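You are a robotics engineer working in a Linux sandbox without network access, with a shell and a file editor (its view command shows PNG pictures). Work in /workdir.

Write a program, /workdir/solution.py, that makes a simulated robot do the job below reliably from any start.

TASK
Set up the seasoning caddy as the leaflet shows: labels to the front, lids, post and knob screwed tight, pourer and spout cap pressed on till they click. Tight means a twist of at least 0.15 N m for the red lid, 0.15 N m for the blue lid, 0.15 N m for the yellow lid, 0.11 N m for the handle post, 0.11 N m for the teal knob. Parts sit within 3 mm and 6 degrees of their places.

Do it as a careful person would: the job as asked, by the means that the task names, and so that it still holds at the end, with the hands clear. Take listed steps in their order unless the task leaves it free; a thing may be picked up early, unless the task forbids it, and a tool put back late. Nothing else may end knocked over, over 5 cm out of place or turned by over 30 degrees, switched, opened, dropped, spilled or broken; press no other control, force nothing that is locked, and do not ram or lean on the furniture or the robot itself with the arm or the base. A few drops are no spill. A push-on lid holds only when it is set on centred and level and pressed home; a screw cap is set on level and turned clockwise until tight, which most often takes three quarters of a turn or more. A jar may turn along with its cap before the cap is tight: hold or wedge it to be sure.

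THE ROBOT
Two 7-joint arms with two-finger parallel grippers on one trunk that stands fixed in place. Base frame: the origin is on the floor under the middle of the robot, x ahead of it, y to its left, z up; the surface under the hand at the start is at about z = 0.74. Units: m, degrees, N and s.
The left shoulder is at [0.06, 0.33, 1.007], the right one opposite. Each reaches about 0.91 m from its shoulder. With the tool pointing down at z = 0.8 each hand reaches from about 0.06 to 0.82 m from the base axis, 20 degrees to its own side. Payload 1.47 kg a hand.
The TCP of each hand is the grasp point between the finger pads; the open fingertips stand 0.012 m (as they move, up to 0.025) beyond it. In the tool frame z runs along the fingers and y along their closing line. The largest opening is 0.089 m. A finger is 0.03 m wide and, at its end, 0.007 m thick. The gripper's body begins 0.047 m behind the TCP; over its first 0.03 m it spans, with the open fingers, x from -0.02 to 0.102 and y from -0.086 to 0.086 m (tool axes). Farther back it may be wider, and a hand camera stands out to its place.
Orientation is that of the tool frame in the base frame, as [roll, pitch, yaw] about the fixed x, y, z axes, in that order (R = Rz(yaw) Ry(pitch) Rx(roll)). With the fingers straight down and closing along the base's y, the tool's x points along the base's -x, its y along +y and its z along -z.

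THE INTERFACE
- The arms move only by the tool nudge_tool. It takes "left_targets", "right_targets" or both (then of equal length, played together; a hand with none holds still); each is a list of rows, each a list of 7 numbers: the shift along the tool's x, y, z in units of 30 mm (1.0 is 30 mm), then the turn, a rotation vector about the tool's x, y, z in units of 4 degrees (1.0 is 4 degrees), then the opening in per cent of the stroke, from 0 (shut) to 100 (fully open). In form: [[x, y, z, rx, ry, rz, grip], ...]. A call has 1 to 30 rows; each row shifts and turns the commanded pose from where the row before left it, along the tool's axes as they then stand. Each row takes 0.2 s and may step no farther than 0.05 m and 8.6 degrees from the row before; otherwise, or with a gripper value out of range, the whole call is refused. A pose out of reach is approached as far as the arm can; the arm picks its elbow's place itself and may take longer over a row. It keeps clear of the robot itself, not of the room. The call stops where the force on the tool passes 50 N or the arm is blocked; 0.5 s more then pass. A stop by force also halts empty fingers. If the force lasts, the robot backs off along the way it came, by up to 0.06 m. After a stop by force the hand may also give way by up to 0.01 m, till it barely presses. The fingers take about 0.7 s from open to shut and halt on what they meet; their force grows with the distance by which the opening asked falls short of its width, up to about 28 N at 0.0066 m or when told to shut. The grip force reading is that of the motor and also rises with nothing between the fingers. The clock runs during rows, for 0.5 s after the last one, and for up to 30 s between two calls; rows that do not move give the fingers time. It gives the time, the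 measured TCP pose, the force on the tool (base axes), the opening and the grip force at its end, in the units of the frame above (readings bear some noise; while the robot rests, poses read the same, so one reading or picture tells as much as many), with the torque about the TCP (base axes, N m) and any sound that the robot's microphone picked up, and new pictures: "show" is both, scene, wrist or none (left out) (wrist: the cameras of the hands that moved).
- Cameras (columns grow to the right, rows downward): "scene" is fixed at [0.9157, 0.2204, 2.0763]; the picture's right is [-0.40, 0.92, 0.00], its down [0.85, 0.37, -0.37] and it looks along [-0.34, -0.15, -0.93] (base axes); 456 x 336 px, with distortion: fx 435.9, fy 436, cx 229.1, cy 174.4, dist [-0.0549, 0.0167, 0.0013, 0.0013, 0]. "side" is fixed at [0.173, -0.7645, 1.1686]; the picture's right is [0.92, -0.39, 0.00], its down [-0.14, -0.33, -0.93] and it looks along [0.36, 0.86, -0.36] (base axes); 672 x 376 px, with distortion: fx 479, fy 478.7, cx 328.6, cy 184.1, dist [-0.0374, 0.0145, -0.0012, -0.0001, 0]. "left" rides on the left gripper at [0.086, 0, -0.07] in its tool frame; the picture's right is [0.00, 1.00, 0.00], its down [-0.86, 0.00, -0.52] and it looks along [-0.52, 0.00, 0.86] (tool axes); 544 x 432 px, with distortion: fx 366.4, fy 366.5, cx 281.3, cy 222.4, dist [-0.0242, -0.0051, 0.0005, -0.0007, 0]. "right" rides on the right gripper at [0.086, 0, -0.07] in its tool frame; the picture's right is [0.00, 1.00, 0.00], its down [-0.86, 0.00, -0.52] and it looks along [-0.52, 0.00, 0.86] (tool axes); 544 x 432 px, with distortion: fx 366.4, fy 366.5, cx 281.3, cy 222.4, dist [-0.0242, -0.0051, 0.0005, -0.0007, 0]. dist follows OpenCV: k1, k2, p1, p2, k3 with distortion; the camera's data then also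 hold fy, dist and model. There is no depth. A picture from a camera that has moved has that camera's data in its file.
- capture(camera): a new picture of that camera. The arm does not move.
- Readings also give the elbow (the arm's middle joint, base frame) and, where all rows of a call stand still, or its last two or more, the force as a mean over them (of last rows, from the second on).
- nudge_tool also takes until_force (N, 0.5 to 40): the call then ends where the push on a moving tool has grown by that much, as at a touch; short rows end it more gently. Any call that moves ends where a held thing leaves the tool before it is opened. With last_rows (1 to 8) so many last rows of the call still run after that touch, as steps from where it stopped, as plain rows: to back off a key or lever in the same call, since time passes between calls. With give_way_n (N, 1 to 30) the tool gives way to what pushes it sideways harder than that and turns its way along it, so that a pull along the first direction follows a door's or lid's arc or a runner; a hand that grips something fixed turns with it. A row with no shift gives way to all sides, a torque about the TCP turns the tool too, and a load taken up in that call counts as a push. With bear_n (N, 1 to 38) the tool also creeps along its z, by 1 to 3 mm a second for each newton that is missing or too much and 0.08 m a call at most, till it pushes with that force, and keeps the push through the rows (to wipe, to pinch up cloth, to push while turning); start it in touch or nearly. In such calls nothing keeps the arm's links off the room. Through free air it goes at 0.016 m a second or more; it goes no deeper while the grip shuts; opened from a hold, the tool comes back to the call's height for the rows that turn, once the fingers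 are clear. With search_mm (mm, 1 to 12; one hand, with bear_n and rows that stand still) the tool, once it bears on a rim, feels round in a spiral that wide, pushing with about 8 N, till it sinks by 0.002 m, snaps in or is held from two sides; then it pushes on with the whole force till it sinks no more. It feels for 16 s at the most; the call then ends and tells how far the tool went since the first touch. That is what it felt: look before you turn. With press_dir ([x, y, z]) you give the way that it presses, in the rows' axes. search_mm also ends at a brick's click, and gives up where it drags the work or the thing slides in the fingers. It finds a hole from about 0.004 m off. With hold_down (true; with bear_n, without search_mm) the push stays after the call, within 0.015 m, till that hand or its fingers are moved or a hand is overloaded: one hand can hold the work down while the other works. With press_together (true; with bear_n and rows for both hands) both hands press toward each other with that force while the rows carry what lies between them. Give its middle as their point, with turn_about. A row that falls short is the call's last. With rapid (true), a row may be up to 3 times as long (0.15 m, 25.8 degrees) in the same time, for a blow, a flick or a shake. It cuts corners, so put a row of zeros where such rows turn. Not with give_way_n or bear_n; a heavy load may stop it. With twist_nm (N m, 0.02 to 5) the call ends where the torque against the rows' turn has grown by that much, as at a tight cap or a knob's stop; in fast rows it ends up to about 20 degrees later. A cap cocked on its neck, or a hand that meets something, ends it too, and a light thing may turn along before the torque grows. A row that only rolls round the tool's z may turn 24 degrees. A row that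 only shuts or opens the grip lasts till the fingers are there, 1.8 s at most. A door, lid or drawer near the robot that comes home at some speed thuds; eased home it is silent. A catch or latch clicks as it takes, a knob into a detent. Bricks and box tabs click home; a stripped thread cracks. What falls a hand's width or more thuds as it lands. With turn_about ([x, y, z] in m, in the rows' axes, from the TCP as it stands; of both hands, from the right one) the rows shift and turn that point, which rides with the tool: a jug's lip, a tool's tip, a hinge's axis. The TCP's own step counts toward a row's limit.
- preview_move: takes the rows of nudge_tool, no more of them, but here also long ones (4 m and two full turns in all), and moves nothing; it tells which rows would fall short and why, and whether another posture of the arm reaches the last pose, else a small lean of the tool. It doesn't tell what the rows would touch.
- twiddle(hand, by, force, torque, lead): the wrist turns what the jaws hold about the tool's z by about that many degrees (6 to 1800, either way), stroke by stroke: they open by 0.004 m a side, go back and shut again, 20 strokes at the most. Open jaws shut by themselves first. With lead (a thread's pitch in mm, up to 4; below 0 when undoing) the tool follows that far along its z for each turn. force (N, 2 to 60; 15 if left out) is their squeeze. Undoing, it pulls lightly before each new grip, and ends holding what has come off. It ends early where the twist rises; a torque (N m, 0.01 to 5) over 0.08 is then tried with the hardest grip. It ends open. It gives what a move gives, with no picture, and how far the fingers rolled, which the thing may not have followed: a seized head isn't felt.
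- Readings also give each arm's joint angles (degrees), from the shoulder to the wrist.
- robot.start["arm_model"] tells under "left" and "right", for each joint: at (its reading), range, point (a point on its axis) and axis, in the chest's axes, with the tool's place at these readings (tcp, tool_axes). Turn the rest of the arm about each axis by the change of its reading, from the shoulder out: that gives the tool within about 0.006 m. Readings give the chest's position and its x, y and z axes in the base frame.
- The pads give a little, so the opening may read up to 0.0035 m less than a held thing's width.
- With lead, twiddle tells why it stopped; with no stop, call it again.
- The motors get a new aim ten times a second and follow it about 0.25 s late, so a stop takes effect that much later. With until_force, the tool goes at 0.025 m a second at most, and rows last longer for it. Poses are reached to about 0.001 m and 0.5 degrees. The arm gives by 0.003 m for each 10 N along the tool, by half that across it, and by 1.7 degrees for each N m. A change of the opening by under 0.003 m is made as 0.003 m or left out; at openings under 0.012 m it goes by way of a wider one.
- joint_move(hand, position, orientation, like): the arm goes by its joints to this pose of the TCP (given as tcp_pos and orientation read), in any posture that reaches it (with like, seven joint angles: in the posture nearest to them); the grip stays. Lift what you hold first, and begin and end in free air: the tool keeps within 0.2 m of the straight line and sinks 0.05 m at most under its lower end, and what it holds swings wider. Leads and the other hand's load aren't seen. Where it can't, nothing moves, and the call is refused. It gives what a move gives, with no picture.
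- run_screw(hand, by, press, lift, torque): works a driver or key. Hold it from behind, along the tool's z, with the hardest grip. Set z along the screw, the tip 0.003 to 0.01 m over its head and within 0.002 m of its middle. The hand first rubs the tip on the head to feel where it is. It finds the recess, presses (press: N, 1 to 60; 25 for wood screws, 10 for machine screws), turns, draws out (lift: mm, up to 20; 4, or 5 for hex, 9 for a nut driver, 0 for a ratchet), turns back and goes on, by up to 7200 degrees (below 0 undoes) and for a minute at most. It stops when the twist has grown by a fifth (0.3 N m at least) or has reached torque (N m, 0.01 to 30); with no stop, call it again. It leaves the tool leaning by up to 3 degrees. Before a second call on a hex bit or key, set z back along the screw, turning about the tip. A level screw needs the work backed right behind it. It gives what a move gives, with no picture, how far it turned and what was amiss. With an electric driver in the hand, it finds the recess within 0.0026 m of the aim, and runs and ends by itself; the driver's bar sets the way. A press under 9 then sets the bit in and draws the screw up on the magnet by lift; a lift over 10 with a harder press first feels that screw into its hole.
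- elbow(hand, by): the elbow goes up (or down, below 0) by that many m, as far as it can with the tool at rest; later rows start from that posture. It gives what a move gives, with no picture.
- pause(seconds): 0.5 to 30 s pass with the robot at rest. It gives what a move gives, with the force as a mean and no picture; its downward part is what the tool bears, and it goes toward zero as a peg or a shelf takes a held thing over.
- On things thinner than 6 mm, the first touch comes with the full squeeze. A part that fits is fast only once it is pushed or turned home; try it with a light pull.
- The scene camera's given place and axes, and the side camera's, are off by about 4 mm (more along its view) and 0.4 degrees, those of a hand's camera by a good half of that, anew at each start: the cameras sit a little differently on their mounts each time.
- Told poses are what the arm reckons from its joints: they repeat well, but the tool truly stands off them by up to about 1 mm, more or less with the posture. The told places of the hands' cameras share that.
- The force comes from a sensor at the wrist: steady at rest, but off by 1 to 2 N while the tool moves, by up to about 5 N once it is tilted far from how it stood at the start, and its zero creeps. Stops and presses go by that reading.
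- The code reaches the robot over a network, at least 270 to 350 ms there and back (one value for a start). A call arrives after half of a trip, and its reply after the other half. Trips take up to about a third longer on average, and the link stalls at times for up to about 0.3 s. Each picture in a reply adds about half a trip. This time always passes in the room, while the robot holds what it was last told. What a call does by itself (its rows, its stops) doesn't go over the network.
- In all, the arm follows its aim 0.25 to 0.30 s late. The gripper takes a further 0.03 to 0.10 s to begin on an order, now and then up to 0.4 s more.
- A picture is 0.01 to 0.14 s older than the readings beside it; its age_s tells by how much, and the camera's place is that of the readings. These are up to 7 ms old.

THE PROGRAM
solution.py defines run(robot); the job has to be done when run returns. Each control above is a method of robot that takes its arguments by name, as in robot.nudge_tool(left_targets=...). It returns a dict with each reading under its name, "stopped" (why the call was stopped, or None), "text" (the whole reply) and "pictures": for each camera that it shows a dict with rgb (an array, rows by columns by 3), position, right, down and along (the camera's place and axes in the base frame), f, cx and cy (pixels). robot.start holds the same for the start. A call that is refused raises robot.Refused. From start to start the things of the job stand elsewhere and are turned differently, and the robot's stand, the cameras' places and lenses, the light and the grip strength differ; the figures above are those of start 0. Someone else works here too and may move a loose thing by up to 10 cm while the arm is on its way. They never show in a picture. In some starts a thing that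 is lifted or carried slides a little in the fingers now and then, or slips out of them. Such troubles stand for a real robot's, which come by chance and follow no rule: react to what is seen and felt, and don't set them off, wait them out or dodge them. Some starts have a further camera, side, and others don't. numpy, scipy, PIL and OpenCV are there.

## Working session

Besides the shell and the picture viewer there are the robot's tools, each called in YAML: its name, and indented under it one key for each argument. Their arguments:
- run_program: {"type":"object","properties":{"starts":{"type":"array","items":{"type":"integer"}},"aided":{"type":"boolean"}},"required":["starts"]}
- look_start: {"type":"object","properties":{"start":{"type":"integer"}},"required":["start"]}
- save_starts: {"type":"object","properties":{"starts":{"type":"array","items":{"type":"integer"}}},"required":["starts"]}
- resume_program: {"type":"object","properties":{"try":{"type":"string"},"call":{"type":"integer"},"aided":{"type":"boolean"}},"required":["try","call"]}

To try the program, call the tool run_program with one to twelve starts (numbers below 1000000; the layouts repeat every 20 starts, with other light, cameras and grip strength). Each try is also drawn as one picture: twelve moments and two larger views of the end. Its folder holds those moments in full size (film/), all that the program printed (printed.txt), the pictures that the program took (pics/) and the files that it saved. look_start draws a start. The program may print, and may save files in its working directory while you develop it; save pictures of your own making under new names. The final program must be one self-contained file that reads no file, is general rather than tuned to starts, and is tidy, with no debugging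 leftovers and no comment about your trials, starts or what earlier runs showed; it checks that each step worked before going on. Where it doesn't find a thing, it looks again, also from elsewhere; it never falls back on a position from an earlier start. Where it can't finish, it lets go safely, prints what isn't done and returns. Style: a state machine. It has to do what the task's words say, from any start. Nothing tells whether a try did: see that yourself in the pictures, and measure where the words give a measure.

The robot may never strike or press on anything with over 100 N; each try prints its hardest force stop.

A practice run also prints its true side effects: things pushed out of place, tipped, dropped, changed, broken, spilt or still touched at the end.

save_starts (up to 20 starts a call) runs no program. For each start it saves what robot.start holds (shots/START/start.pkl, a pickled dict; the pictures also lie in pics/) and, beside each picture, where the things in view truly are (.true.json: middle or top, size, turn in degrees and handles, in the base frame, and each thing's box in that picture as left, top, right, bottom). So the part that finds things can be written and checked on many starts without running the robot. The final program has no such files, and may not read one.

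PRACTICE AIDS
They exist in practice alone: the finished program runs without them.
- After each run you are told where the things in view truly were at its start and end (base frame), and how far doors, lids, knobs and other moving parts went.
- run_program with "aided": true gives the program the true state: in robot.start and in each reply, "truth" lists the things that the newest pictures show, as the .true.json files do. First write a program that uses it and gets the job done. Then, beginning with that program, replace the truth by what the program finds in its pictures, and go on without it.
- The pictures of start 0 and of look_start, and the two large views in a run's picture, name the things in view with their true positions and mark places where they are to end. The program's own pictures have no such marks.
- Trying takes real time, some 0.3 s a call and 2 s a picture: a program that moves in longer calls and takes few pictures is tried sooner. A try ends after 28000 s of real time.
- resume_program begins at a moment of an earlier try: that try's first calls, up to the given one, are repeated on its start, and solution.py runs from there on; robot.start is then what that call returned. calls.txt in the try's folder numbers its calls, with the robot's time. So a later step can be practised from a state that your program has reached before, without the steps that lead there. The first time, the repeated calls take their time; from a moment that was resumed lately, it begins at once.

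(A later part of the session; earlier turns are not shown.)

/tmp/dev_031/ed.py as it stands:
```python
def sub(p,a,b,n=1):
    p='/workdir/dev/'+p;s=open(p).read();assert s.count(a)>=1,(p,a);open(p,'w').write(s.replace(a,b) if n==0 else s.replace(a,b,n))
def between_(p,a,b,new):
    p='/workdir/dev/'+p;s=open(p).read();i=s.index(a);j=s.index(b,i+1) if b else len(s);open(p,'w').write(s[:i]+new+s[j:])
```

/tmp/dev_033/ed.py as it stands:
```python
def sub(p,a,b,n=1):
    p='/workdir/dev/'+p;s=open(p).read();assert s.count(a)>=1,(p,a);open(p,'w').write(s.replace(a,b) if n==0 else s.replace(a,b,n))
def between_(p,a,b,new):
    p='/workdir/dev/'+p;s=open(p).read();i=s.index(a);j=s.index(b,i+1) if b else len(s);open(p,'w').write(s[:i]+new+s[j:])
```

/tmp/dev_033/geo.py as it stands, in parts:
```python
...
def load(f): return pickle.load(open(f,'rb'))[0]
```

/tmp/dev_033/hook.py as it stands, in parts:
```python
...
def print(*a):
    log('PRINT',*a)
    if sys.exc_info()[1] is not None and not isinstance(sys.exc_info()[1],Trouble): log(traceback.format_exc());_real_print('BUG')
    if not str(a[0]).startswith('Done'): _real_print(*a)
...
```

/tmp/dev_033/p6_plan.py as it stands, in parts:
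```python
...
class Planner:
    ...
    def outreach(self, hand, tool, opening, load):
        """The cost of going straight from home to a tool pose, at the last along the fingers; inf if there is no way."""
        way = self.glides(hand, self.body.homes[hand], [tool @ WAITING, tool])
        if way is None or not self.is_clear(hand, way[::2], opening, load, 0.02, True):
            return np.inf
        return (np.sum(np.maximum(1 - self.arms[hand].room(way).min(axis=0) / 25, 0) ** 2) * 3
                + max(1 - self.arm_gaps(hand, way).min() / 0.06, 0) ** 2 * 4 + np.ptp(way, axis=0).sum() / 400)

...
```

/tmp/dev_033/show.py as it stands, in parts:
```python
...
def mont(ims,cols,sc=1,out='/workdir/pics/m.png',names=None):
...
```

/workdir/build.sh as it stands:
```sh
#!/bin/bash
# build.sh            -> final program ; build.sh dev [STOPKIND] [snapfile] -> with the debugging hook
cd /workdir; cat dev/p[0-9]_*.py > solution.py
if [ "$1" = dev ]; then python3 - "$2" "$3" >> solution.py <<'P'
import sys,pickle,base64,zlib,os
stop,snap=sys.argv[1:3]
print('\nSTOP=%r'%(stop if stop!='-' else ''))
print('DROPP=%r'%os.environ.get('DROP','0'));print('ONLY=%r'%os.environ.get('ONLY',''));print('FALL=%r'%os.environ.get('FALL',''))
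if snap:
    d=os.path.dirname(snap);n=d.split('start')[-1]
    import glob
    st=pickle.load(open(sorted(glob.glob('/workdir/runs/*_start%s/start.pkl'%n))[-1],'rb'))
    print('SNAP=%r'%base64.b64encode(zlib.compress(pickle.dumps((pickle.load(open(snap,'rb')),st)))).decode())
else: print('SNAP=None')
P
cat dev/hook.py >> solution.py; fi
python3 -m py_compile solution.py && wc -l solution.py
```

```bash
cd /workdir; cat > /tmp/e.py <<'E'
exec(open('/workdir/dev/ed.py').read())
sub('p6_plan.py','The cost of going straight from home to a tool pose, at the last along the fingers; inf if there is no way.','The cost of going straight from home to a tool pose, at the last along the fingers; inf if it can\'t be.')
E
python3 /tmp/e.py; ./build.sh; awk 'length>120' solution.py; grep -n -i "truth\|open(\|pickle" solution.py; cp -r dev /tmp/dev_034; cp solution.py /tmp/sol_034.py
```

```text
2291 solution.py
```

run_program:
  starts: [200,201,202,203,204,205,206,207,208,209,210,211]

```text
start 200: the program ran to its end; ended at 1763 s after 693 calls; force stops 0; side effects: none; picture: runs/034_start200/film.png
truly, at the start (base frame, m): bamboo caddy base middle [0.631, 0.003, 0.769], turned -91.0 degrees; garlic shaker middle [0.404, 0.266, 0.783], turned 2.0 degrees; sifter top middle [0.494, 0.294, 0.748], turned -67.0 degrees; salt shaker middle [0.53, 0.221, 0.783], turned 51.0 degrees; sifter top middle [0.521, -0.037, 0.748], turned 5.0 degrees; pepper shaker middle [0.502, 0.423, 0.783], turned -24.0 degrees; sifter top middle [0.461, -0.206, 0.748], turned -143.0 degrees; oyster sauce cruet middle [0.629, 0.253, 0.796], turned -1.0 degrees; teal spice spoon middle [0.521, -0.386, 0.802], turned -115.0 degrees; red lid middle [0.454, -0.076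, 0.752], turned -128.0 degrees; blue lid middle [0.444, -0.001, 0.752], turned -115.0 degrees; yellow lid middle [0.472, 0.101, 0.752], turned 63.0 degrees; green pourer middle [0.585, -0.201, 0.759], turned 55.0 degrees; black spout cap middle [0.515, -0.174, 0.751], turned -69.0 degrees; handle post middle [0.535, -0.123, 0.811], turned -72.0 degrees; teal knob middle [0.58, -0.268, 0.757], turned 10.0 degrees
truly, at the end (base frame, m): bamboo caddy base middle [0.631, 0.003, 0.769], turned -91.0 degrees; garlic shaker middle [0.633, 0.128, 0.793], turned -94.0 degrees; sifter top middle [0.633, 0.129, 0.836], turned -48.0 degrees; salt shaker middle [0.632, 0.058, 0.793], turned -94.0 degrees; sifter top middle [0.63, -0.051, 0.836], turned 0.0 degrees; pepper shaker middle [0.629, -0.052, 0.793], turned -94.0 degrees; sifter top middle [0.632, 0.058, 0.836], turned -86.0 degrees; oyster sauce cruet middle [0.628, -0.121, 0.806], turned -91.0 degrees; teal spice spoon middle [0.598, 0.004, 0.827], turned -91.0 degrees; red lid middle [0.633, 0.128, 0.836], turned 66.0 degrees; blue lid middle [0.632, 0.058, 0.836], turned 78.0 degrees; yellow lid middle [0.629, -0.052, 0.836], turned -103.0 degrees; green pourer middle [0.628, -0.121, 0.869], turned 55.0 degrees; black spout cap middle [0.628, -0.121, 0.885], turned -69.0 degrees; handle post middle [0.651, 0.003, 0.841], turned -104.0 degrees; teal knob middle [0.651, 0.003, 0.917], turned -22.0 degrees
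Trouble in 'plan': no way to take the salt to its place
Done: garlic on the caddy.
Done: salt on the caddy.
Done: cruet on the caddy.
Done: pepper on the caddy.
Done: sifter on the pepper.
Done: sifter on the garlic.
Done: sifter on the salt.
Done: blue lid on the salt.
Done: yellow lid on the pepper.
Done: red lid on the garlic.
Done: pourer on the cruet.
Done: cap on the pourer.
Done: post on the caddy.
Done: knob on the post.
Done: spoon on the caddy.
The caddy is set up.

start 201: the program ran to its end; ended at 1527 s after 612 calls; force stops 0; side effects: none; picture: runs/034_start201/film.png
truly, at the start (base frame, m): bamboo caddy base middle [0.498, 0.049, 0.769], turned 93.0 degrees; garlic shaker middle [0.307, 0.164, 0.783], turned 80.0 degrees; sifter top middle [0.647, 0.263, 0.748], turned -164.0 degrees; salt shaker middle [0.413, 0.351, 0.783], turned -154.0 degrees; sifter top middle [0.608, 0.128, 0.748], turned 142.0 degrees; pepper shaker middle [0.388, 0.152, 0.783], turned -106.0 degrees; sifter top middle [0.3, -0.237, 0.748], turned 111.0 degrees; oyster sauce cruet middle [0.328, 0.359, 0.796], turned 159.0 degrees; teal spice spoon middle [0.319, -0.316, 0.802], turned -71.0 degrees; red lid middle [0.462, -0.207, 0.752], turned 5.0 degrees; blue lid middle [0.333, 0.005, 0.752], turned -66.0 degrees; yellow lid middle [0.344, 0.079, 0.752], turned -73.0 degrees; green pourer middle [0.409, -0.146, 0.759], turned -94.0 degrees; black spout cap middle [0.403, -0.1, 0.751], turned -104.0 degrees; handle post middle [0.603, -0.223, 0.811], turned -73.0 degrees; teal knob middle [0.365, -0.226, 0.757], turned -113.0 degrees
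truly, at the end (base frame, m): bamboo caddy base middle [0.498, 0.049, 0.769], turned 93.0 degrees; garlic shaker middle [0.505, -0.076, 0.793], turned 91.0 degrees; sifter top middle [0.501, -0.007, 0.836], turned 136.0 degrees; salt shaker middle [0.501, -0.006, 0.793], turned 91.0 degrees; sifter top middle [0.495, 0.103, 0.836], turned 142.0 degrees; pepper shaker middle [0.495, 0.104, 0.793], turned 91.0 degrees; sifter top middle [0.505, -0.076, 0.836], turned 174.0 degrees; oyster sauce cruet middle [0.492, 0.173, 0.806], turned 93.0 degrees; teal spice spoon middle [0.53, 0.051, 0.827], turned 93.0 degrees; red lid middle [0.505, -0.076, 0.836], turned -179.0 degrees; blue lid middle [0.501, -0.006, 0.836], turned 72.0 degrees; yellow lid middle [0.495, 0.104, 0.836], turned 122.0 degrees; green pourer middle [0.492, 0.173, 0.869], turned -90.0 degrees; black spout cap middle [0.492, 0.173, 0.885], turned -69.0 degrees; handle post middle [0.478, 0.048, 0.841], turned -9.0 degrees; teal knob middle [0.478, 0.048, 0.917], turned -110.0 degrees
Done: pepper on the caddy.
Done: cruet on the caddy.
Done: garlic on the caddy.
Done: salt on the caddy.
Done: sifter on the pepper.
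Done: sifter on the garlic.
Trouble in 'grasp': stopped in row 5 (left hand): the held thing left the tool; the commanded pose is now the measured one
Done: sifter on the salt.
Trouble in 'grasp': stopped in row 5 (right hand): the held thing left the tool; the commanded pose is now the measured one
Done: yellow lid on the pepper.
Done: blue lid on the salt.
Done: red lid on the garlic.
Done: pourer on the cruet.
Done: cap on the pourer.
Done: post on the caddy.
Done: knob on the post.
Done: spoon on the caddy.
The caddy is set up.

start 202: the program ran to its end; ended at 1454 s after 543 calls; force stops 0; side effects: none; picture: runs/034_start202/film.png
truly, at the start (base frame, m): bamboo caddy base middle [0.656, -0.044, 0.769], turned -91.0 degrees; garlic shaker middle [0.616, 0.2, 0.783], turned -138.0 degrees; sifter top middle [0.554, -0.01, 0.748], turned 88.0 degrees; salt shaker middle [0.518, 0.298, 0.783], turned -62.0 degrees; sifter top middle [0.352, -0.038, 0.748], turned -75.0 degrees; pepper shaker middle [0.445, 0.385, 0.783], turned 156.0 degrees; sifter top middle [0.542, 0.121, 0.748], turned 5.0 degrees; oyster sauce cruet middle [0.735, 0.331, 0.796], turned 48.0 degrees; teal spice spoon middle [0.481, -0.313, 0.802], turned -95.0 degrees; red lid middle [0.412, -0.04, 0.752], turned -90.0 degrees; blue lid middle [0.486, 0.005, 0.752], turned -118.0 degrees; yellow lid middle [0.466, 0.125, 0.752], turned -65.0 degrees; green pourer middle [0.517, -0.151, 0.759], turned 160.0 degrees; black spout cap middle [0.548, -0.069, 0.749], turned 10.0 degrees; handle post middle [0.626, -0.277, 0.811], turned -75.0 degrees; teal knob middle [0.45, -0.23, 0.757], turned -79.0 degrees
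truly, at the end (base frame, m): bamboo caddy base middle [0.657, -0.044, 0.769], turned -91.0 degrees; garlic shaker middle [0.659, 0.081, 0.793], turned -93.0 degrees; sifter top middle [0.657, 0.011, 0.836], turned 116.0 degrees; salt shaker middle [0.658, 0.011, 0.793], turned -93.0 degrees; sifter top middle [0.655, -0.098, 0.836], turned -137.0 degrees; pepper shaker middle [0.656, -0.098, 0.793], turned -93.0 degrees; sifter top middle [0.658, 0.082, 0.836], turned 28.0 degrees; oyster sauce cruet middle [0.655, -0.168, 0.806], turned -91.0 degrees; teal spice spoon middle [0.624, -0.043, 0.827], turned -91.0 degrees; red lid middle [0.659, 0.081, 0.836], turned 73.0 degrees; blue lid middle [0.658, 0.011, 0.836], turned 16.0 degrees; yellow lid middle [0.656, -0.098, 0.836], turned 100.0 degrees; green pourer middle [0.655, -0.168, 0.869], turned 129.0 degrees; black spout cap middle [0.655, -0.168, 0.885], turned -72.0 degrees; handle post middle [0.677, -0.044, 0.841], turned -77.0 degrees; teal knob middle [0.677, -0.044, 0.917], turned -20.0 degrees
Done: garlic on the caddy.
Done: salt on the caddy.
Done: cruet on the caddy.
Done: pepper on the caddy.
Done: sifter on the salt.
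Done: sifter on the garlic.
Done: sifter on the pepper.
Done: blue lid on the salt.
Done: red lid on the garlic.
Done: yellow lid on the pepper.
Done: pourer on the cruet.
Done: cap on the pourer.
Done: post on the caddy.
Done: knob on the post.
Done: spoon on the caddy.
The caddy is set up.

start 203: the program ran to its end; ended at 1345 s after 498 calls; force stops 0; side effects: none; picture: runs/034_start203/film.png
truly, at the start (base frame, m): bamboo caddy base middle [0.529, 0.061, 0.769], turned -83.0 degrees; garlic shaker middle [0.322, 0.423, 0.783], turned -124.0 degrees; sifter top middle [0.589, 0.275, 0.748], turned 102.0 degrees; salt shaker middle [0.406, 0.132, 0.783], turned -93.0 degrees; sifter top middle [0.354, -0.158, 0.748], turned -123.0 degrees; pepper shaker middle [0.37, 0.33, 0.783], turned 119.0 degrees; sifter top middle [0.459, 0.272, 0.748], turned 155.0 degrees; oyster sauce cruet middle [0.529, 0.39, 0.796], turned -81.0 degrees; teal spice spoon middle [0.304, -0.303, 0.802], turned -83.0 degrees; red lid middle [0.299, -0.006, 0.752], turned -117.0 degrees; blue lid middle [0.304, 0.104, 0.752], turned -92.0 degrees; yellow lid middle [0.297, 0.192, 0.752], turned -22.0 degrees; green pourer middle [0.406, -0.034, 0.759], turned -117.0 degrees; black spout cap middle [0.453, -0.198, 0.751], turned -123.0 degrees; handle post middle [0.541, -0.137, 0.811], turned -111.0 degrees; teal knob middle [0.537, -0.258, 0.757], turned -82.0 degrees
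truly, at the end (base frame, m): bamboo caddy base middle [0.529, 0.061, 0.769], turned -83.0 degrees; garlic shaker middle [0.514, 0.185, 0.793], turned -85.0 degrees; sifter top middle [0.522, 0.116, 0.836], turned 80.0 degrees; salt shaker middle [0.523, 0.116, 0.793], turned -85.0 degrees; sifter top middle [0.535, 0.006, 0.836], turned -89.0 degrees; pepper shaker middle [0.536, 0.007, 0.793], turned -85.0 degrees; sifter top middle [0.514, 0.186, 0.836], turned 159.0 degrees; oyster sauce cruet middle [0.544, -0.062, 0.806], turned -83.0 degrees; teal spice spoon middle [0.496, 0.057, 0.827], turned -82.0 degrees; red lid middle [0.514, 0.185, 0.836], turned 55.0 degrees; blue lid middle [0.523, 0.116, 0.836], turned 111.0 degrees; yellow lid middle [0.536, 0.007, 0.836], turned 89.0 degrees; green pourer middle [0.544, -0.062, 0.869], turned -141.0 degrees; black spout cap middle [0.544, -0.062, 0.885], turned -145.0 degrees; handle post middle [0.549, 0.064, 0.841], turned -74.0 degrees; teal knob middle [0.549, 0.064, 0.917], turned -15.0 degrees
Done: salt on the caddy.
Done: garlic on the caddy.
Done: pepper on the caddy.
Done: cruet on the caddy.
Done: sifter on the garlic.
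Done: sifter on the salt.
Done: sifter on the pepper.
Done: blue lid on the salt.
Done: red lid on the garlic.
Done: yellow lid on the pepper.
Done: pourer on the cruet.
Done: cap on the pourer.
Done: post on the caddy.
Done: knob on the post.
Done: spoon on the caddy.
The caddy is set up.

start 204: the program ran to its end; ended at 1485 s after 556 calls; force stops 0; side effects: none; picture: runs/034_start204/film.png
truly, at the start (base frame, m): bamboo caddy base middle [0.61, 0.126, 0.769], turned 91.0 degrees; garlic shaker middle [0.439, 0.348, 0.783], turned -12.0 degrees; sifter top middle [0.543, -0.154, 0.748], turned -85.0 degrees; salt shaker middle [0.65, 0.408, 0.783], turned 82.0 degrees; sifter top middle [0.476, -0.009, 0.748], turned 38.0 degrees; pepper shaker middle [0.564, 0.366, 0.783], turned 17.0 degrees; sifter top middle [0.501, 0.092, 0.748], turned -10.0 degrees; oyster sauce cruet middle [0.391, 0.218, 0.796], turned -33.0 degrees; teal spice spoon middle [0.504, -0.274, 0.802], turned -115.0 degrees; red lid middle [0.44, -0.087, 0.752], turned -68.0 degrees; blue lid middle [0.433, 0.059, 0.752], turned -88.0 degrees; yellow lid middle [0.394, 0.143, 0.752], turned -109.0 degrees; green pourer middle [0.504, -0.078, 0.759], turned -76.0 degrees; black spout cap middle [0.347, -0.12, 0.751], turned -77.0 degrees; handle post middle [0.654, -0.151, 0.811], turned -122.0 degrees; teal knob middle [0.415, -0.18, 0.757], turned -68.0 degrees
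truly, at the end (base frame, m): bamboo caddy base middle [0.61, 0.126, 0.769], turned 91.0 degrees; garlic shaker middle [0.611, 0.001, 0.793], turned 88.0 degrees; sifter top middle [0.609, 0.181, 0.836], turned -79.0 degrees; salt shaker middle [0.61, 0.071, 0.793], turned 88.0 degrees; sifter top middle [0.612, 0.001, 0.836], turned 63.0 degrees; pepper shaker middle [0.609, 0.181, 0.793], turned 88.0 degrees; sifter top middle [0.61, 0.071, 0.836], turned -15.0 degrees; oyster sauce cruet middle [0.608, 0.25, 0.806], turned 91.0 degrees; teal spice spoon middle [0.643, 0.127, 0.827], turned 90.0 degrees; red lid middle [0.611, 0.001, 0.836], turned 154.0 degrees; blue lid middle [0.61, 0.071, 0.836], turned 108.0 degrees; yellow lid middle [0.609, 0.181, 0.836], turned 56.0 degrees; green pourer middle [0.608, 0.25, 0.869], turned -45.0 degrees; black spout cap middle [0.608, 0.25, 0.885], turned 15.0 degrees; handle post middle [0.59, 0.126, 0.841], turned -151.0 degrees; teal knob middle [0.59, 0.126, 0.917], turned -7.0 degrees
Done: pepper on the caddy.
Done: cruet on the caddy.
Done: garlic on the caddy.
Done: salt on the caddy.
Done: sifter on the salt.
Done: sifter on the garlic.
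Done: sifter on the pepper.
Done: blue lid on the salt.
Done: red lid on the garlic.
Done: yellow lid on the pepper.
Done: pourer on the cruet.
Done: cap on the pourer.
Done: post on the caddy.
Done: knob on the post.
Done: spoon on the caddy.
The caddy is set up.

start 205: the program ran to its end; ended at 1422 s after 637 calls; force stops 0; side effects: none; picture: runs/034_start205/film.png
truly, at the start (base frame, m): bamboo caddy base middle [0.586, 0.134, 0.769], turned -90.0 degrees; garlic shaker middle [0.454, 0.466, 0.783], turned 11.0 degrees; sifter top middle [0.672, 0.436, 0.748], turned -85.0 degrees; salt shaker middle [0.587, 0.432, 0.783], turned 20.0 degrees; sifter top middle [0.487, 0.283, 0.748], turned -134.0 degrees; pepper shaker middle [0.688, 0.079, 0.783], turned 161.0 degrees; sifter top middle [0.676, -0.069, 0.748], turned -27.0 degrees; oyster sauce cruet middle [0.396, 0.321, 0.796], turned 77.0 degrees; teal spice spoon middle [0.488, -0.255, 0.802], turned -82.0 degrees; red lid middle [0.428, 0.031, 0.752], turned -63.0 degrees; blue lid middle [0.403, 0.104, 0.752], turned -107.0 degrees; yellow lid middle [0.438, 0.209, 0.752], turned -125.0 degrees; green pourer middle [0.519, -0.085, 0.759], turned -52.0 degrees; black spout cap middle [0.432, -0.034, 0.751], turned -106.0 degrees; handle post middle [0.687, -0.015, 0.811], turned -88.0 degrees; teal knob middle [0.405, -0.109, 0.757], turned -13.0 degrees
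truly, at the end (base frame, m): bamboo caddy base middle [0.586, 0.134, 0.769], turned -90.0 degrees; garlic shaker middle [0.587, 0.259, 0.793], turned -93.0 degrees; sifter top middle [0.587, 0.189, 0.836], turned -120.0 degrees; salt shaker middle [0.586, 0.189, 0.793], turned -93.0 degrees; sifter top middle [0.587, 0.26, 0.836], turned -166.0 degrees; pepper shaker middle [0.586, 0.079, 0.793], turned -93.0 degrees; sifter top middle [0.586, 0.079, 0.836], turned -30.0 degrees; oyster sauce cruet middle [0.586, 0.01, 0.806], turned -90.0 degrees; teal spice spoon middle [0.484, -0.254, 0.802], turned -79.0 degrees; red lid middle [0.587, 0.259, 0.836], turned 135.0 degrees; blue lid middle [0.586, 0.189, 0.836], turned 88.0 degrees; yellow lid middle [0.586, 0.079, 0.836], turned 72.0 degrees; green pourer middle [0.586, 0.01, 0.869], turned -83.0 degrees; black spout cap middle [0.586, 0.01, 0.885], turned -137.0 degrees; handle post middle [0.687, -0.015, 0.811], turned -88.0 degrees; teal knob middle [0.405, -0.109, 0.757], turned -13.0 degrees
Done: salt on the caddy.
Done: garlic on the caddy.
Done: cruet on the caddy.
Done: pepper on the caddy.
Done: sifter on the garlic.
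Done: sifter on the pepper.
Done: sifter on the salt.
Done: blue lid on the salt.
Done: red lid on the garlic.
Done: yellow lid on the pepper.
Done: pourer on the cruet.
Done: cap on the pourer.
Trouble in 'grasp': the fingers don't have the post by its width
Trouble in 'grasp': the fingers don't have the post by its width
Trouble in 'grasp': the fingers don't have the post by its width
Trouble in 'grasp': the fingers don't have the post by its width
Trouble in 'grasp': the fingers don't have the post by its width
Trouble in 'grasp': the fingers don't have the post by its width
Trouble in 'grasp': the fingers don't have the post by its width
Trouble in 'grasp': the fingers don't have the post by its width
Trouble in 'grasp': the fingers don't have the post by its width
Trouble in 'grasp': the fingers don't have the post by its width
Not done: post on the caddy, knob on the post, spoon on the caddy.

start 206: the program ran to its end; ended at 1716 s after 665 calls; force stops 0; side effects: none; picture: runs/034_start206/film.png
truly, at the start (base frame, m): bamboo caddy base middle [0.637, 0.047, 0.769], turned -87.0 degrees; garlic shaker middle [0.485, 0.132, 0.783], turned 5.0 degrees; sifter top middle [0.528, -0.069, 0.748], turned -141.0 degrees; salt shaker middle [0.524, 0.295, 0.783], turned -177.0 degrees; sifter top middle [0.704, 0.284, 0.748], turned -172.0 degrees; pepper shaker middle [0.456, 0.233, 0.783], turned 3.0 degrees; sifter top middle [0.369, 0.206, 0.748], turned -112.0 degrees; oyster sauce cruet middle [0.697, 0.375, 0.796], turned 26.0 degrees; teal spice spoon middle [0.559, -0.352, 0.802], turned -76.0 degrees; red lid middle [0.453, -0.058, 0.752], turned 57.0 degrees; blue lid middle [0.43, 0.019, 0.752], turned -106.0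 degrees; yellow lid middle [0.397, 0.122, 0.752], turned -153.0 degrees; green pourer middle [0.501, -0.197, 0.759], turned -80.0 degrees; black spout cap middle [0.407, -0.152, 0.751], turned -117.0 degrees; handle post middle [0.678, -0.254, 0.811], turned -120.0 degrees; teal knob middle [0.578, -0.224, 0.757], turned 24.0 degrees
truly, at the end (base frame, m): bamboo caddy base middle [0.637, 0.047, 0.769], turned -87.0 degrees; garlic shaker middle [0.631, 0.172, 0.793], turned -89.0 degrees; sifter top middle [0.64, -0.008, 0.836], turned -175.0 degrees; salt shaker middle [0.634, 0.102, 0.793], turned -89.0 degrees; sifter top middle [0.631, 0.172, 0.836], turned -172.0 degrees; pepper shaker middle [0.64, -0.008, 0.793], turned -89.0 degrees; sifter top middle [0.634, 0.102, 0.836], turned -80.0 degrees; oyster sauce cruet middle [0.644, -0.077, 0.806], turned -87.0 degrees; teal spice spoon middle [0.604, 0.046, 0.827], turned -87.0 degrees; red lid middle [0.631, 0.172, 0.836], turned -76.0 degrees; blue lid middle [0.634, 0.102, 0.836], turned 92.0 degrees; yellow lid middle [0.64, -0.008, 0.836], turned -46.0 degrees; green pourer middle [0.644, -0.077, 0.869], turned -77.0 degrees; black spout cap middle [0.644, -0.077, 0.885], turned -53.0 degrees; handle post middle [0.657, 0.048, 0.841], turned -168.0 degrees; teal knob middle [0.657, 0.048, 0.917], turned 118.0 degrees
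Done: garlic on the caddy.
Done: salt on the caddy.
Done: pepper on the caddy.
Done: cruet on the caddy.
Done: sifter on the pepper.
Done: sifter on the garlic.
Done: sifter on the salt.
Done: blue lid on the salt.
Done: yellow lid on the pepper.
Done: red lid on the garlic.
Done: pourer on the cruet.
Done: cap on the pourer.
Trouble in 'feel_in': the post doesn't go into the caddy
Trouble in 'feel_in': the post doesn't go into the caddy
Done: post on the caddy.
Done: knob on the post.
Done: spoon on the caddy.
The caddy is set up.

start 207: the program ran to its end; ended at 1433 s after 541 calls; force stops 0; side effects: none; picture: runs/034_start207/film.png
truly, at the start (base frame, m): bamboo caddy base middle [0.595, -0.013, 0.769], turned -100.0 degrees; garlic shaker middle [0.348, 0.385, 0.783], turned 156.0 degrees; sifter top middle [0.467, 0.075, 0.748], turned -13.0 degrees; salt shaker middle [0.438, 0.436, 0.783], turned -166.0 degrees; sifter top middle [0.339, -0.2, 0.748], turned -30.0 degrees; pepper shaker middle [0.399, 0.244, 0.783], turned -179.0 degrees; sifter top middle [0.357, -0.384, 0.748], turned 59.0 degrees; oyster sauce cruet middle [0.512, 0.246, 0.796], turned 89.0 degrees; teal spice spoon middle [0.365, -0.299, 0.802], turned -77.0 degrees; red lid middle [0.372, -0.061, 0.752], turned -124.0 degrees; blue lid middle [0.397, 0.044, 0.752], turned -91.0 degrees; yellow lid middle [0.368, 0.153, 0.752], turned -80.0 degrees; green pourer middle [0.435, -0.146, 0.759], turned -96.0 degrees; black spout cap middle [0.437, -0.05, 0.751], turned -116.0 degrees; handle post middle [0.573, -0.241, 0.811], turned -101.0 degrees; teal knob middle [0.461, -0.26, 0.757], turned -70.0 degrees
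truly, at the end (base frame, m): bamboo caddy base middle [0.595, -0.013, 0.769], turned -100.0 degrees; garlic shaker middle [0.616, 0.11, 0.793], turned -102.0 degrees; sifter top middle [0.604, 0.041, 0.836], turned -4.0 degrees; salt shaker middle [0.604, 0.041, 0.793], turned -102.0 degrees; sifter top middle [0.586, -0.067, 0.836], turned -72.0 degrees; pepper shaker middle [0.585, -0.067, 0.793], turned -102.0 degrees; sifter top middle [0.617, 0.11, 0.836], turned 12.0 degrees; oyster sauce cruet middle [0.574, -0.136, 0.806], turned -100.0 degrees; teal spice spoon middle [0.562, -0.007, 0.827], turned -99.0 degrees; red lid middle [0.616, 0.11, 0.836], turned 63.0 degrees; blue lid middle [0.604, 0.041, 0.836], turned 125.0 degrees; yellow lid middle [0.585, -0.067, 0.836], turned 74.0 degrees; green pourer middle [0.574, -0.136, 0.869], turned -75.0 degrees; black spout cap middle [0.574, -0.136, 0.885], turned -125.0 degrees; handle post middle [0.615, -0.016, 0.841], turned -111.0 degrees; teal knob middle [0.615, -0.016, 0.917], turned -19.0 degrees
Done: pepper on the caddy.
Done: garlic on the caddy.
Done: cruet on the caddy.
Done: salt on the caddy.
Done: sifter on the salt.
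Done: sifter on the pepper.
Done: sifter on the garlic.
Done: blue lid on the salt.
Done: red lid on the garlic.
Done: yellow lid on the pepper.
Done: pourer on the cruet.
Done: cap on the pourer.
Done: post on the caddy.
Done: knob on the post.
Done: spoon on the caddy.
The caddy is set up.

start 208: the program ran to its end; ended at 1536 s after 577 calls; force stops 0; side effects: none; picture: runs/034_start208/film.png
truly, at the start (base frame, m): bamboo caddy base middle [0.482, 0.093, 0.769], turned -98.0 degrees; garlic shaker middle [0.333, 0.46, 0.783], turned -110.0 degrees; sifter top middle [0.334, -0.023, 0.748], turned 90.0 degrees; salt shaker middle [0.515, 0.474, 0.783], turned 122.0 degrees; sifter top middle [0.517, -0.275, 0.748], turned -85.0 degrees; pepper shaker middle [0.375, 0.382, 0.783], turned 163.0 degrees; sifter top middle [0.464, -0.187, 0.748], turned 78.0 degrees; oyster sauce cruet middle [0.5, 0.323, 0.796], turned 18.0 degrees; teal spice spoon middle [0.324, -0.307, 0.802], turned -120.0 degrees; red lid middle [0.342, 0.111, 0.752], turned -66.0 degrees; blue lid middle [0.274, 0.017, 0.752], turned -81.0 degrees; yellow lid middle [0.352, 0.194, 0.752], turned -89.0 degrees; green pourer middle [0.355, -0.128, 0.759], turned -105.0 degrees; black spout cap middle [0.378, -0.208, 0.751], turned -126.0 degrees; handle post middle [0.54, -0.224, 0.811], turned -109.0 degrees; teal knob middle [0.296, -0.199, 0.757], turned -90.0 degrees
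truly, at the end (base frame, m): bamboo caddy base middle [0.482, 0.093, 0.769], turned -98.0 degrees; garlic shaker middle [0.5, 0.217, 0.793], turned -100.0 degrees; sifter top middle [0.475, 0.039, 0.836], turned 109.0 degrees; salt shaker middle [0.49, 0.148, 0.793], turned -100.0 degrees; sifter top middle [0.5, 0.217, 0.836], turned -60.0 degrees; pepper shaker middle [0.475, 0.039, 0.793], turned -100.0 degrees; sifter top middle [0.49, 0.148, 0.836], turned 157.0 degrees; oyster sauce cruet middle [0.465, -0.03, 0.806], turned -98.0 degrees; teal spice spoon middle [0.45, 0.098, 0.827], turned -97.0 degrees; red lid middle [0.5, 0.217, 0.836], turned 152.0 degrees; blue lid middle [0.49, 0.148, 0.836], turned 107.0 degrees; yellow lid middle [0.475, 0.039, 0.836], turned 99.0 degrees; green pourer middle [0.465, -0.03, 0.869], turned -84.0 degrees; black spout cap middle [0.465, -0.03, 0.885], turned -78.0 degrees; handle post middle [0.502, 0.09, 0.841], turned -23.0 degrees; teal knob middle [0.502, 0.09, 0.917], turned -8.0 degrees
Done: garlic on the caddy.
Done: salt on the caddy.
Done: cruet on the caddy.
Done: pepper on the caddy.
Done: sifter on the pepper.
Done: sifter on the salt.
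Done: sifter on the garlic.
Done: red lid on the garlic.
Done: blue lid on the salt.
Done: yellow lid on the pepper.
Done: pourer on the cruet.
Done: cap on the pourer.
Trouble in 'feel_in': the post doesn't go into the caddy
Trouble in 'feel_in': the post doesn't go into the caddy
Done: post on the caddy.
Done: knob on the post.
Done: spoon on the caddy.
The caddy is set up.

start 209: the program ran to its end; ended at 1385 s after 479 calls; force stops 0; side effects: none; picture: runs/034_start209/film.png
truly, at the start (base frame, m): bamboo caddy base middle [0.483, 0.079, 0.769], turned -77.0 degrees; garlic shaker middle [0.257, 0.34, 0.783], turned -12.0 degrees; sifter top middle [0.245, 0.444, 0.748], turned -163.0 degrees; salt shaker middle [0.528, 0.48, 0.783], turned 68.0 degrees; sifter top middle [0.335, 0.058, 0.748], turned -83.0 degrees; pepper shaker middle [0.279, 0.259, 0.783], turned -141.0 degrees; sifter top middle [0.257, -0.199, 0.748], turned -169.0 degrees; oyster sauce cruet middle [0.357, 0.333, 0.796], turned 164.0 degrees; teal spice spoon middle [0.338, -0.278, 0.802], turned -75.0 degrees; red lid middle [0.274, -0.027, 0.752], turned -96.0 degrees; blue lid middle [0.264, 0.036, 0.752], turned -84.0 degrees; yellow lid middle [0.33, 0.18, 0.752], turned 161.0 degrees; green pourer middle [0.359, -0.05, 0.759], turned -112.0 degrees; black spout cap middle [0.294, -0.111, 0.749], turned 83.0 degrees; handle post middle [0.505, -0.191, 0.811], turned -72.0 degrees; teal knob middle [0.347, -0.168, 0.757], turned 30.0 degrees
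truly, at the end (base frame, m): bamboo caddy base middle [0.483, 0.079, 0.769], turned -78.0 degrees; garlic shaker middle [0.456, 0.201, 0.793], turned -80.0 degrees; sifter top middle [0.456, 0.201, 0.836], turned 177.0 degrees; salt shaker middle [0.471, 0.133, 0.793], turned -80.0 degrees; sifter top middle [0.471, 0.132, 0.836], turned -74.0 degrees; pepper shaker middle [0.495, 0.025, 0.793], turned -80.0 degrees; sifter top middle [0.495, 0.026, 0.836], turned -131.0 degrees; oyster sauce cruet middle [0.51, -0.043, 0.806], turned -78.0 degrees; teal spice spoon middle [0.451, 0.072, 0.827], turned -77.0 degrees; red lid middle [0.456, 0.201, 0.836], turned 140.0 degrees; blue lid middle [0.471, 0.133, 0.836], turned 64.0 degrees; yellow lid middle [0.495, 0.025, 0.836], turned -20.0 degrees; green pourer middle [0.51, -0.043, 0.869], turned -99.0 degrees; black spout cap middle [0.51, -0.043, 0.885], turned -47.0 degrees; handle post middle [0.502, 0.083, 0.841], turned -29.0 degrees; teal knob middle [0.502, 0.083, 0.917], turned -18.0 degrees
Done: garlic on the caddy.
Done: pepper on the caddy.
Done: salt on the caddy.
Done: cruet on the caddy.
Done: sifter on the salt.
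Done: sifter on the garlic.
Done: sifter on the pepper.
Done: yellow lid on the pepper.
Done: blue lid on the salt.
Done: red lid on the garlic.
Done: pourer on the cruet.
Done: cap on the pourer.
Done: post on the caddy.
Done: knob on the post.
Done: spoon on the caddy.
The caddy is set up.

start 210: the program ran to its end; ended at 1377 s after 504 calls; force stops 0; side effects: none; picture: runs/034_start210/film.png
truly, at the start (base frame, m): bamboo caddy base middle [0.465, 0.088, 0.769], turned 81.0 degrees; garlic shaker middle [0.585, 0.378, 0.783], turned -30.0 degrees; sifter top middle [0.475, 0.332, 0.748], turned 129.0 degrees; salt shaker middle [0.25, 0.233, 0.783], turned 56.0 degrees; sifter top middle [0.447, -0.161, 0.748], turned 137.0 degrees; pepper shaker middle [0.329, 0.223, 0.783], turned -82.0 degrees; sifter top middle [0.627, -0.18, 0.748], turned 100.0 degrees; oyster sauce cruet middle [0.293, 0.394, 0.796], turned -174.0 degrees; teal spice spoon middle [0.29, -0.299, 0.802], turned -111.0 degrees; red lid middle [0.266, -0.079, 0.752], turned -104.0 degrees; blue lid middle [0.292, 0.063, 0.752], turned 66.0 degrees; yellow lid middle [0.249, 0.157, 0.752], turned -162.0 degrees; green pourer middle [0.344, -0.071, 0.759], turned -118.0 degrees; black spout cap middle [0.284, -0.134, 0.751], turned -120.0 degrees; handle post middle [0.539, -0.158, 0.811], turned -61.0 degrees; teal knob middle [0.444, -0.247, 0.757], turned 147.0 degrees
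truly, at the end (base frame, m): bamboo caddy base middle [0.465, 0.088, 0.769], turned 81.0 degrees; garlic shaker middle [0.446, -0.036, 0.793], turned 79.0 degrees; sifter top middle [0.473, 0.143, 0.836], turned 114.0 degrees; salt shaker middle [0.457, 0.033, 0.793], turned 79.0 degrees; sifter top middle [0.447, -0.036, 0.836], turned 158.0 degrees; pepper shaker middle [0.473, 0.142, 0.793], turned 79.0 degrees; sifter top middle [0.457, 0.033, 0.836], turned 118.0 degrees; oyster sauce cruet middle [0.484, 0.211, 0.806], turned 81.0 degrees; teal spice spoon middle [0.498, 0.083, 0.827], turned 81.0 degrees; red lid middle [0.446, -0.036, 0.836], turned 52.0 degrees; blue lid middle [0.457, 0.033, 0.836], turned -107.0 degrees; yellow lid middle [0.473, 0.142, 0.836], turned -38.0 degrees; green pourer middle [0.484, 0.211, 0.869], turned -157.0 degrees; black spout cap middle [0.484, 0.211, 0.885], turned -127.0 degrees; handle post middle [0.445, 0.091, 0.841], turned -40.0 degrees; teal knob middle [0.445, 0.091, 0.917], turned 169.0 degrees
Done: pepper on the caddy.
Done: salt on the caddy.
Done: garlic on the caddy.
Done: cruet on the caddy.
Done: sifter on the garlic.
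Done: sifter on the pepper.
Done: sifter on the salt.
Done: blue lid on the salt.
Done: red lid on the garlic.
Done: yellow lid on the pepper.
Done: pourer on the cruet.
Done: cap on the pourer.
Done: post on the caddy.
Done: knob on the post.
Done: spoon on the caddy.
The caddy is set up.

start 211: the program ran to its end; ended at 1442 s after 521 calls; force stops 0; side effects: none; picture: runs/034_start211/film.png
truly, at the start (base frame, m): bamboo caddy base middle [0.499, 0.015, 0.769], turned -104.0 degrees; garlic shaker middle [0.475, 0.398, 0.783], turned -143.0 degrees; sifter top middle [0.26, 0.422, 0.748], turned -11.0 degrees; salt shaker middle [0.398, 0.238, 0.783], turned -14.0 degrees; sifter top middle [0.227, 0.108, 0.748], turned 106.0 degrees; pepper shaker middle [0.292, 0.32, 0.783], turned 42.0 degrees; sifter top middle [0.472, 0.265, 0.748], turned -163.0 degrees; oyster sauce cruet middle [0.33, 0.436, 0.796], turned -83.0 degrees; teal spice spoon middle [0.365, -0.342, 0.802], turned -74.0 degrees; red lid middle [0.294, -0.005, 0.752], turned -116.0 degrees; blue lid middle [0.31, 0.069, 0.752], turned -93.0 degrees; yellow lid middle [0.307, 0.155, 0.752], turned 73.0 degrees; green pourer middle [0.345, -0.112, 0.759], turned -163.0 degrees; black spout cap middle [0.256, -0.086, 0.749], turned 83.0 degrees; handle post middle [0.556, -0.202, 0.811], turned -77.0 degrees; teal knob middle [0.465, -0.22, 0.757], turned 81.0 degrees
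truly, at the end (base frame, m): bamboo caddy base middle [0.499, 0.015, 0.769], turned -104.0 degrees; garlic shaker middle [0.529, 0.136, 0.793], turned -106.0 degrees; sifter top middle [0.529, 0.137, 0.836], turned -28.0 degrees; salt shaker middle [0.512, 0.069, 0.793], turned -106.0 degrees; sifter top middle [0.486, -0.038, 0.836], turned 97.0 degrees; pepper shaker middle [0.485, -0.038, 0.793], turned -106.0 degrees; sifter top middle [0.512, 0.068, 0.836], turned 151.0 degrees; oyster sauce cruet middle [0.469, -0.106, 0.806], turned -104.0 degrees; teal spice spoon middle [0.467, 0.023, 0.827], turned -103.0 degrees; red lid middle [0.529, 0.136, 0.836], turned 65.0 degrees; blue lid middle [0.512, 0.069, 0.836], turned 90.0 degrees; yellow lid middle [0.485, -0.038, 0.836], turned -78.0 degrees; green pourer middle [0.469, -0.106, 0.869], turned -177.0 degrees; black spout cap middle [0.469, -0.106, 0.885], turned -13.0 degrees; handle post middle [0.518, 0.01, 0.841], turned -31.0 degrees; teal knob middle [0.518, 0.01, 0.917], turned 67.0 degrees
Done: salt on the caddy.
Done: garlic on the caddy.
Done: pepper on the caddy.
Done: cruet on the caddy.
Done: sifter on the salt.
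Done: sifter on the pepper.
Done: sifter on the garlic.
Done: blue lid on the salt.
Done: yellow lid on the pepper.
Done: red lid on the garlic.
Done: pourer on the cruet.
Done: cap on the pourer.
Done: post on the caddy.
Done: knob on the post.
Done: spoon on the caddy.
The caddy is set up.
```

```bash
cd /workdir; ls runs/034_start205; ls runs/034_start205/pics | wc -l; ls runs/034_start205/pics | tail -30 | tr '\n' ' '; sed -n 420,470p runs/034_start205/calls.txt | cut -c1-220
```

```text
calls.txt
film
film.png
pics
printed.txt
solution.py
278
617_right.json 617_right.png 622_right.json 622_right.png 624_right.json 624_right.png 634_right.json 634_right.png 638_right.json 638_right.png 642_right.json 642_right.png 644_right.json 644_right.png 655_right.json 655_right.png 659_right.json 659_right.png 663_right.json 663_right.png 665_right.json 665_right.png 675_right.json 675_right.png 679_right.json 679_right.png 683_right.json 683_right.png 685_right.json 685_right.png 420 971.1 s joint_move
421 972.4 s nudge_tool
422 973.5 s nudge_tool
423 975.2 s nudge_tool
424 979.3 s nudge_tool
425 981.1 s nudge_tool
426 982.8 s nudge_tool
427 984.1 s nudge_tool
428 985.7 s nudge_tool
429 987.0 s nudge_tool
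430 988.7 s joint_move
431 989.9 s nudge_tool
432 991.9 s nudge_tool
433 993.0 s nudge_tool
434 994.7 s nudge_tool
435 996.2 s nudge_tool
436 999.7 s nudge_tool
437 1002.2 s nudge_tool
438 1004.8 s nudge_tool
439 1006.5 s nudge_tool
440 1007.8 s nudge_tool
441 1009.3 s nudge_tool
442 1011.6 s nudge_tool
443 1012.7 s nudge_tool
444 1015.6 s joint_move
445 1017.5 s nudge_tool
446 1019.7 s nudge_tool
447 1020.8 s nudge_tool
448 1022.4 s nudge_tool
449 1027.1 s nudge_tool
450 1028.6 s nudge_tool
451 1030.1 s nudge_tool
452 1032.1 s nudge_tool
453 1033.8 s nudge_tool
454 1035.3 s nudge_tool
455 1038.3 s joint_move
456 1040.2 s nudge_tool
457 1041.3 s nudge_tool
458 1044.3 s nudge_tool
459 1048.4 s joint_move
460 1050.5 s nudge_tool
461 1051.6 s nudge_tool
462 1055.2 s nudge_tool
463 1056.7 s nudge_tool
464 1058.4 s joint_move
465 1059.5 s nudge_tool
466 1062.9 s nudge_tool
467 1064.0 s nudge_tool
468 1065.6 s nudge_tool
469 1069.1 s nudge_tool
470 1070.6 s nudge_tool
```

View /workdir/runs/034_start205/film.png

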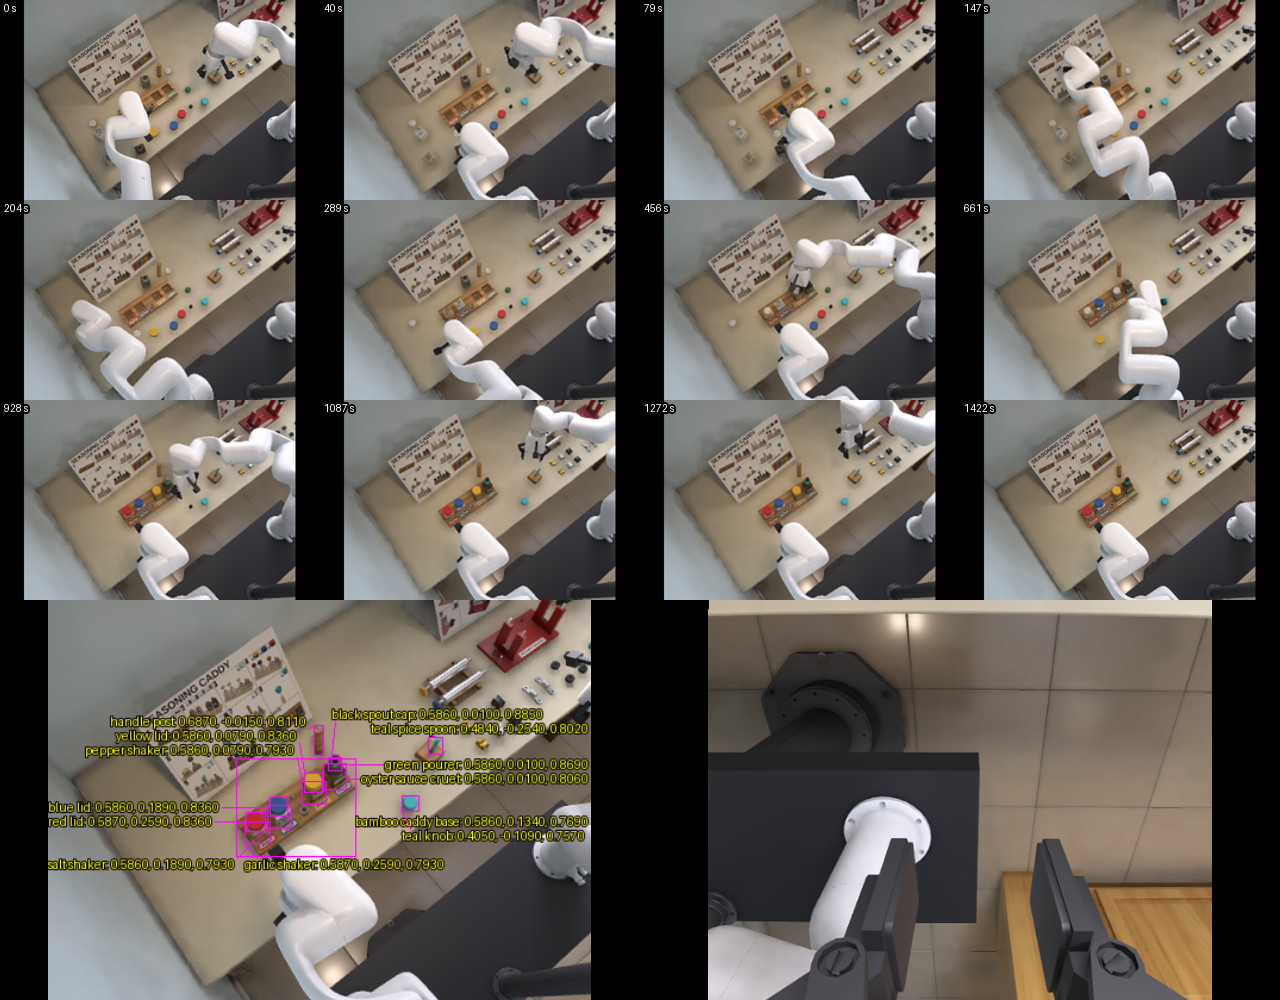

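```bash
cd /workdir; python3 - <<'E'
import glob,json,cv2,sys,numpy as np
sys.path.insert(0,'dev');from show import mont
F=sorted(glob.glob('runs/034_start205/pics/*.png'));print(' '.join(f.split('/')[-1][:-4] for f in F[:16]),'...',' '.join(f.split('/')[-1][:-4] for f in F[-48:]))
sel=F[-46:-34]
mont([cv2.imread(f)[:,:,::-1] for f in sel],4,.72,names=[f.split('/')[-1][:-4]+str(np.round(json.load(open(f[:-4]+'.json'))['position'],2)) for f in sel])
E
```

```text
000_left 000_right 000_scene 000_side 009_right 014_right 019_right 024_right 029_right 034_right 035_left 044_left 049_left 054_left 059_left 064_left ... 436_right 451_right 455_right 459_right 461_right 465_right 467_right 471_right 481_right 483_right 495_right 497_right 508_right 512_right 516_right 518_right 529_right 535_right 539_right 541_right 551_right 555_right 560_right 562_right 572_right 576_right 580_right 582_right 593_right 597_right 601_right 603_right 613_right 617_right 622_right 624_right 634_right 638_right 642_right 644_right 655_right 659_right 663_right 665_right 675_right 679_right 683_right 685_right
```

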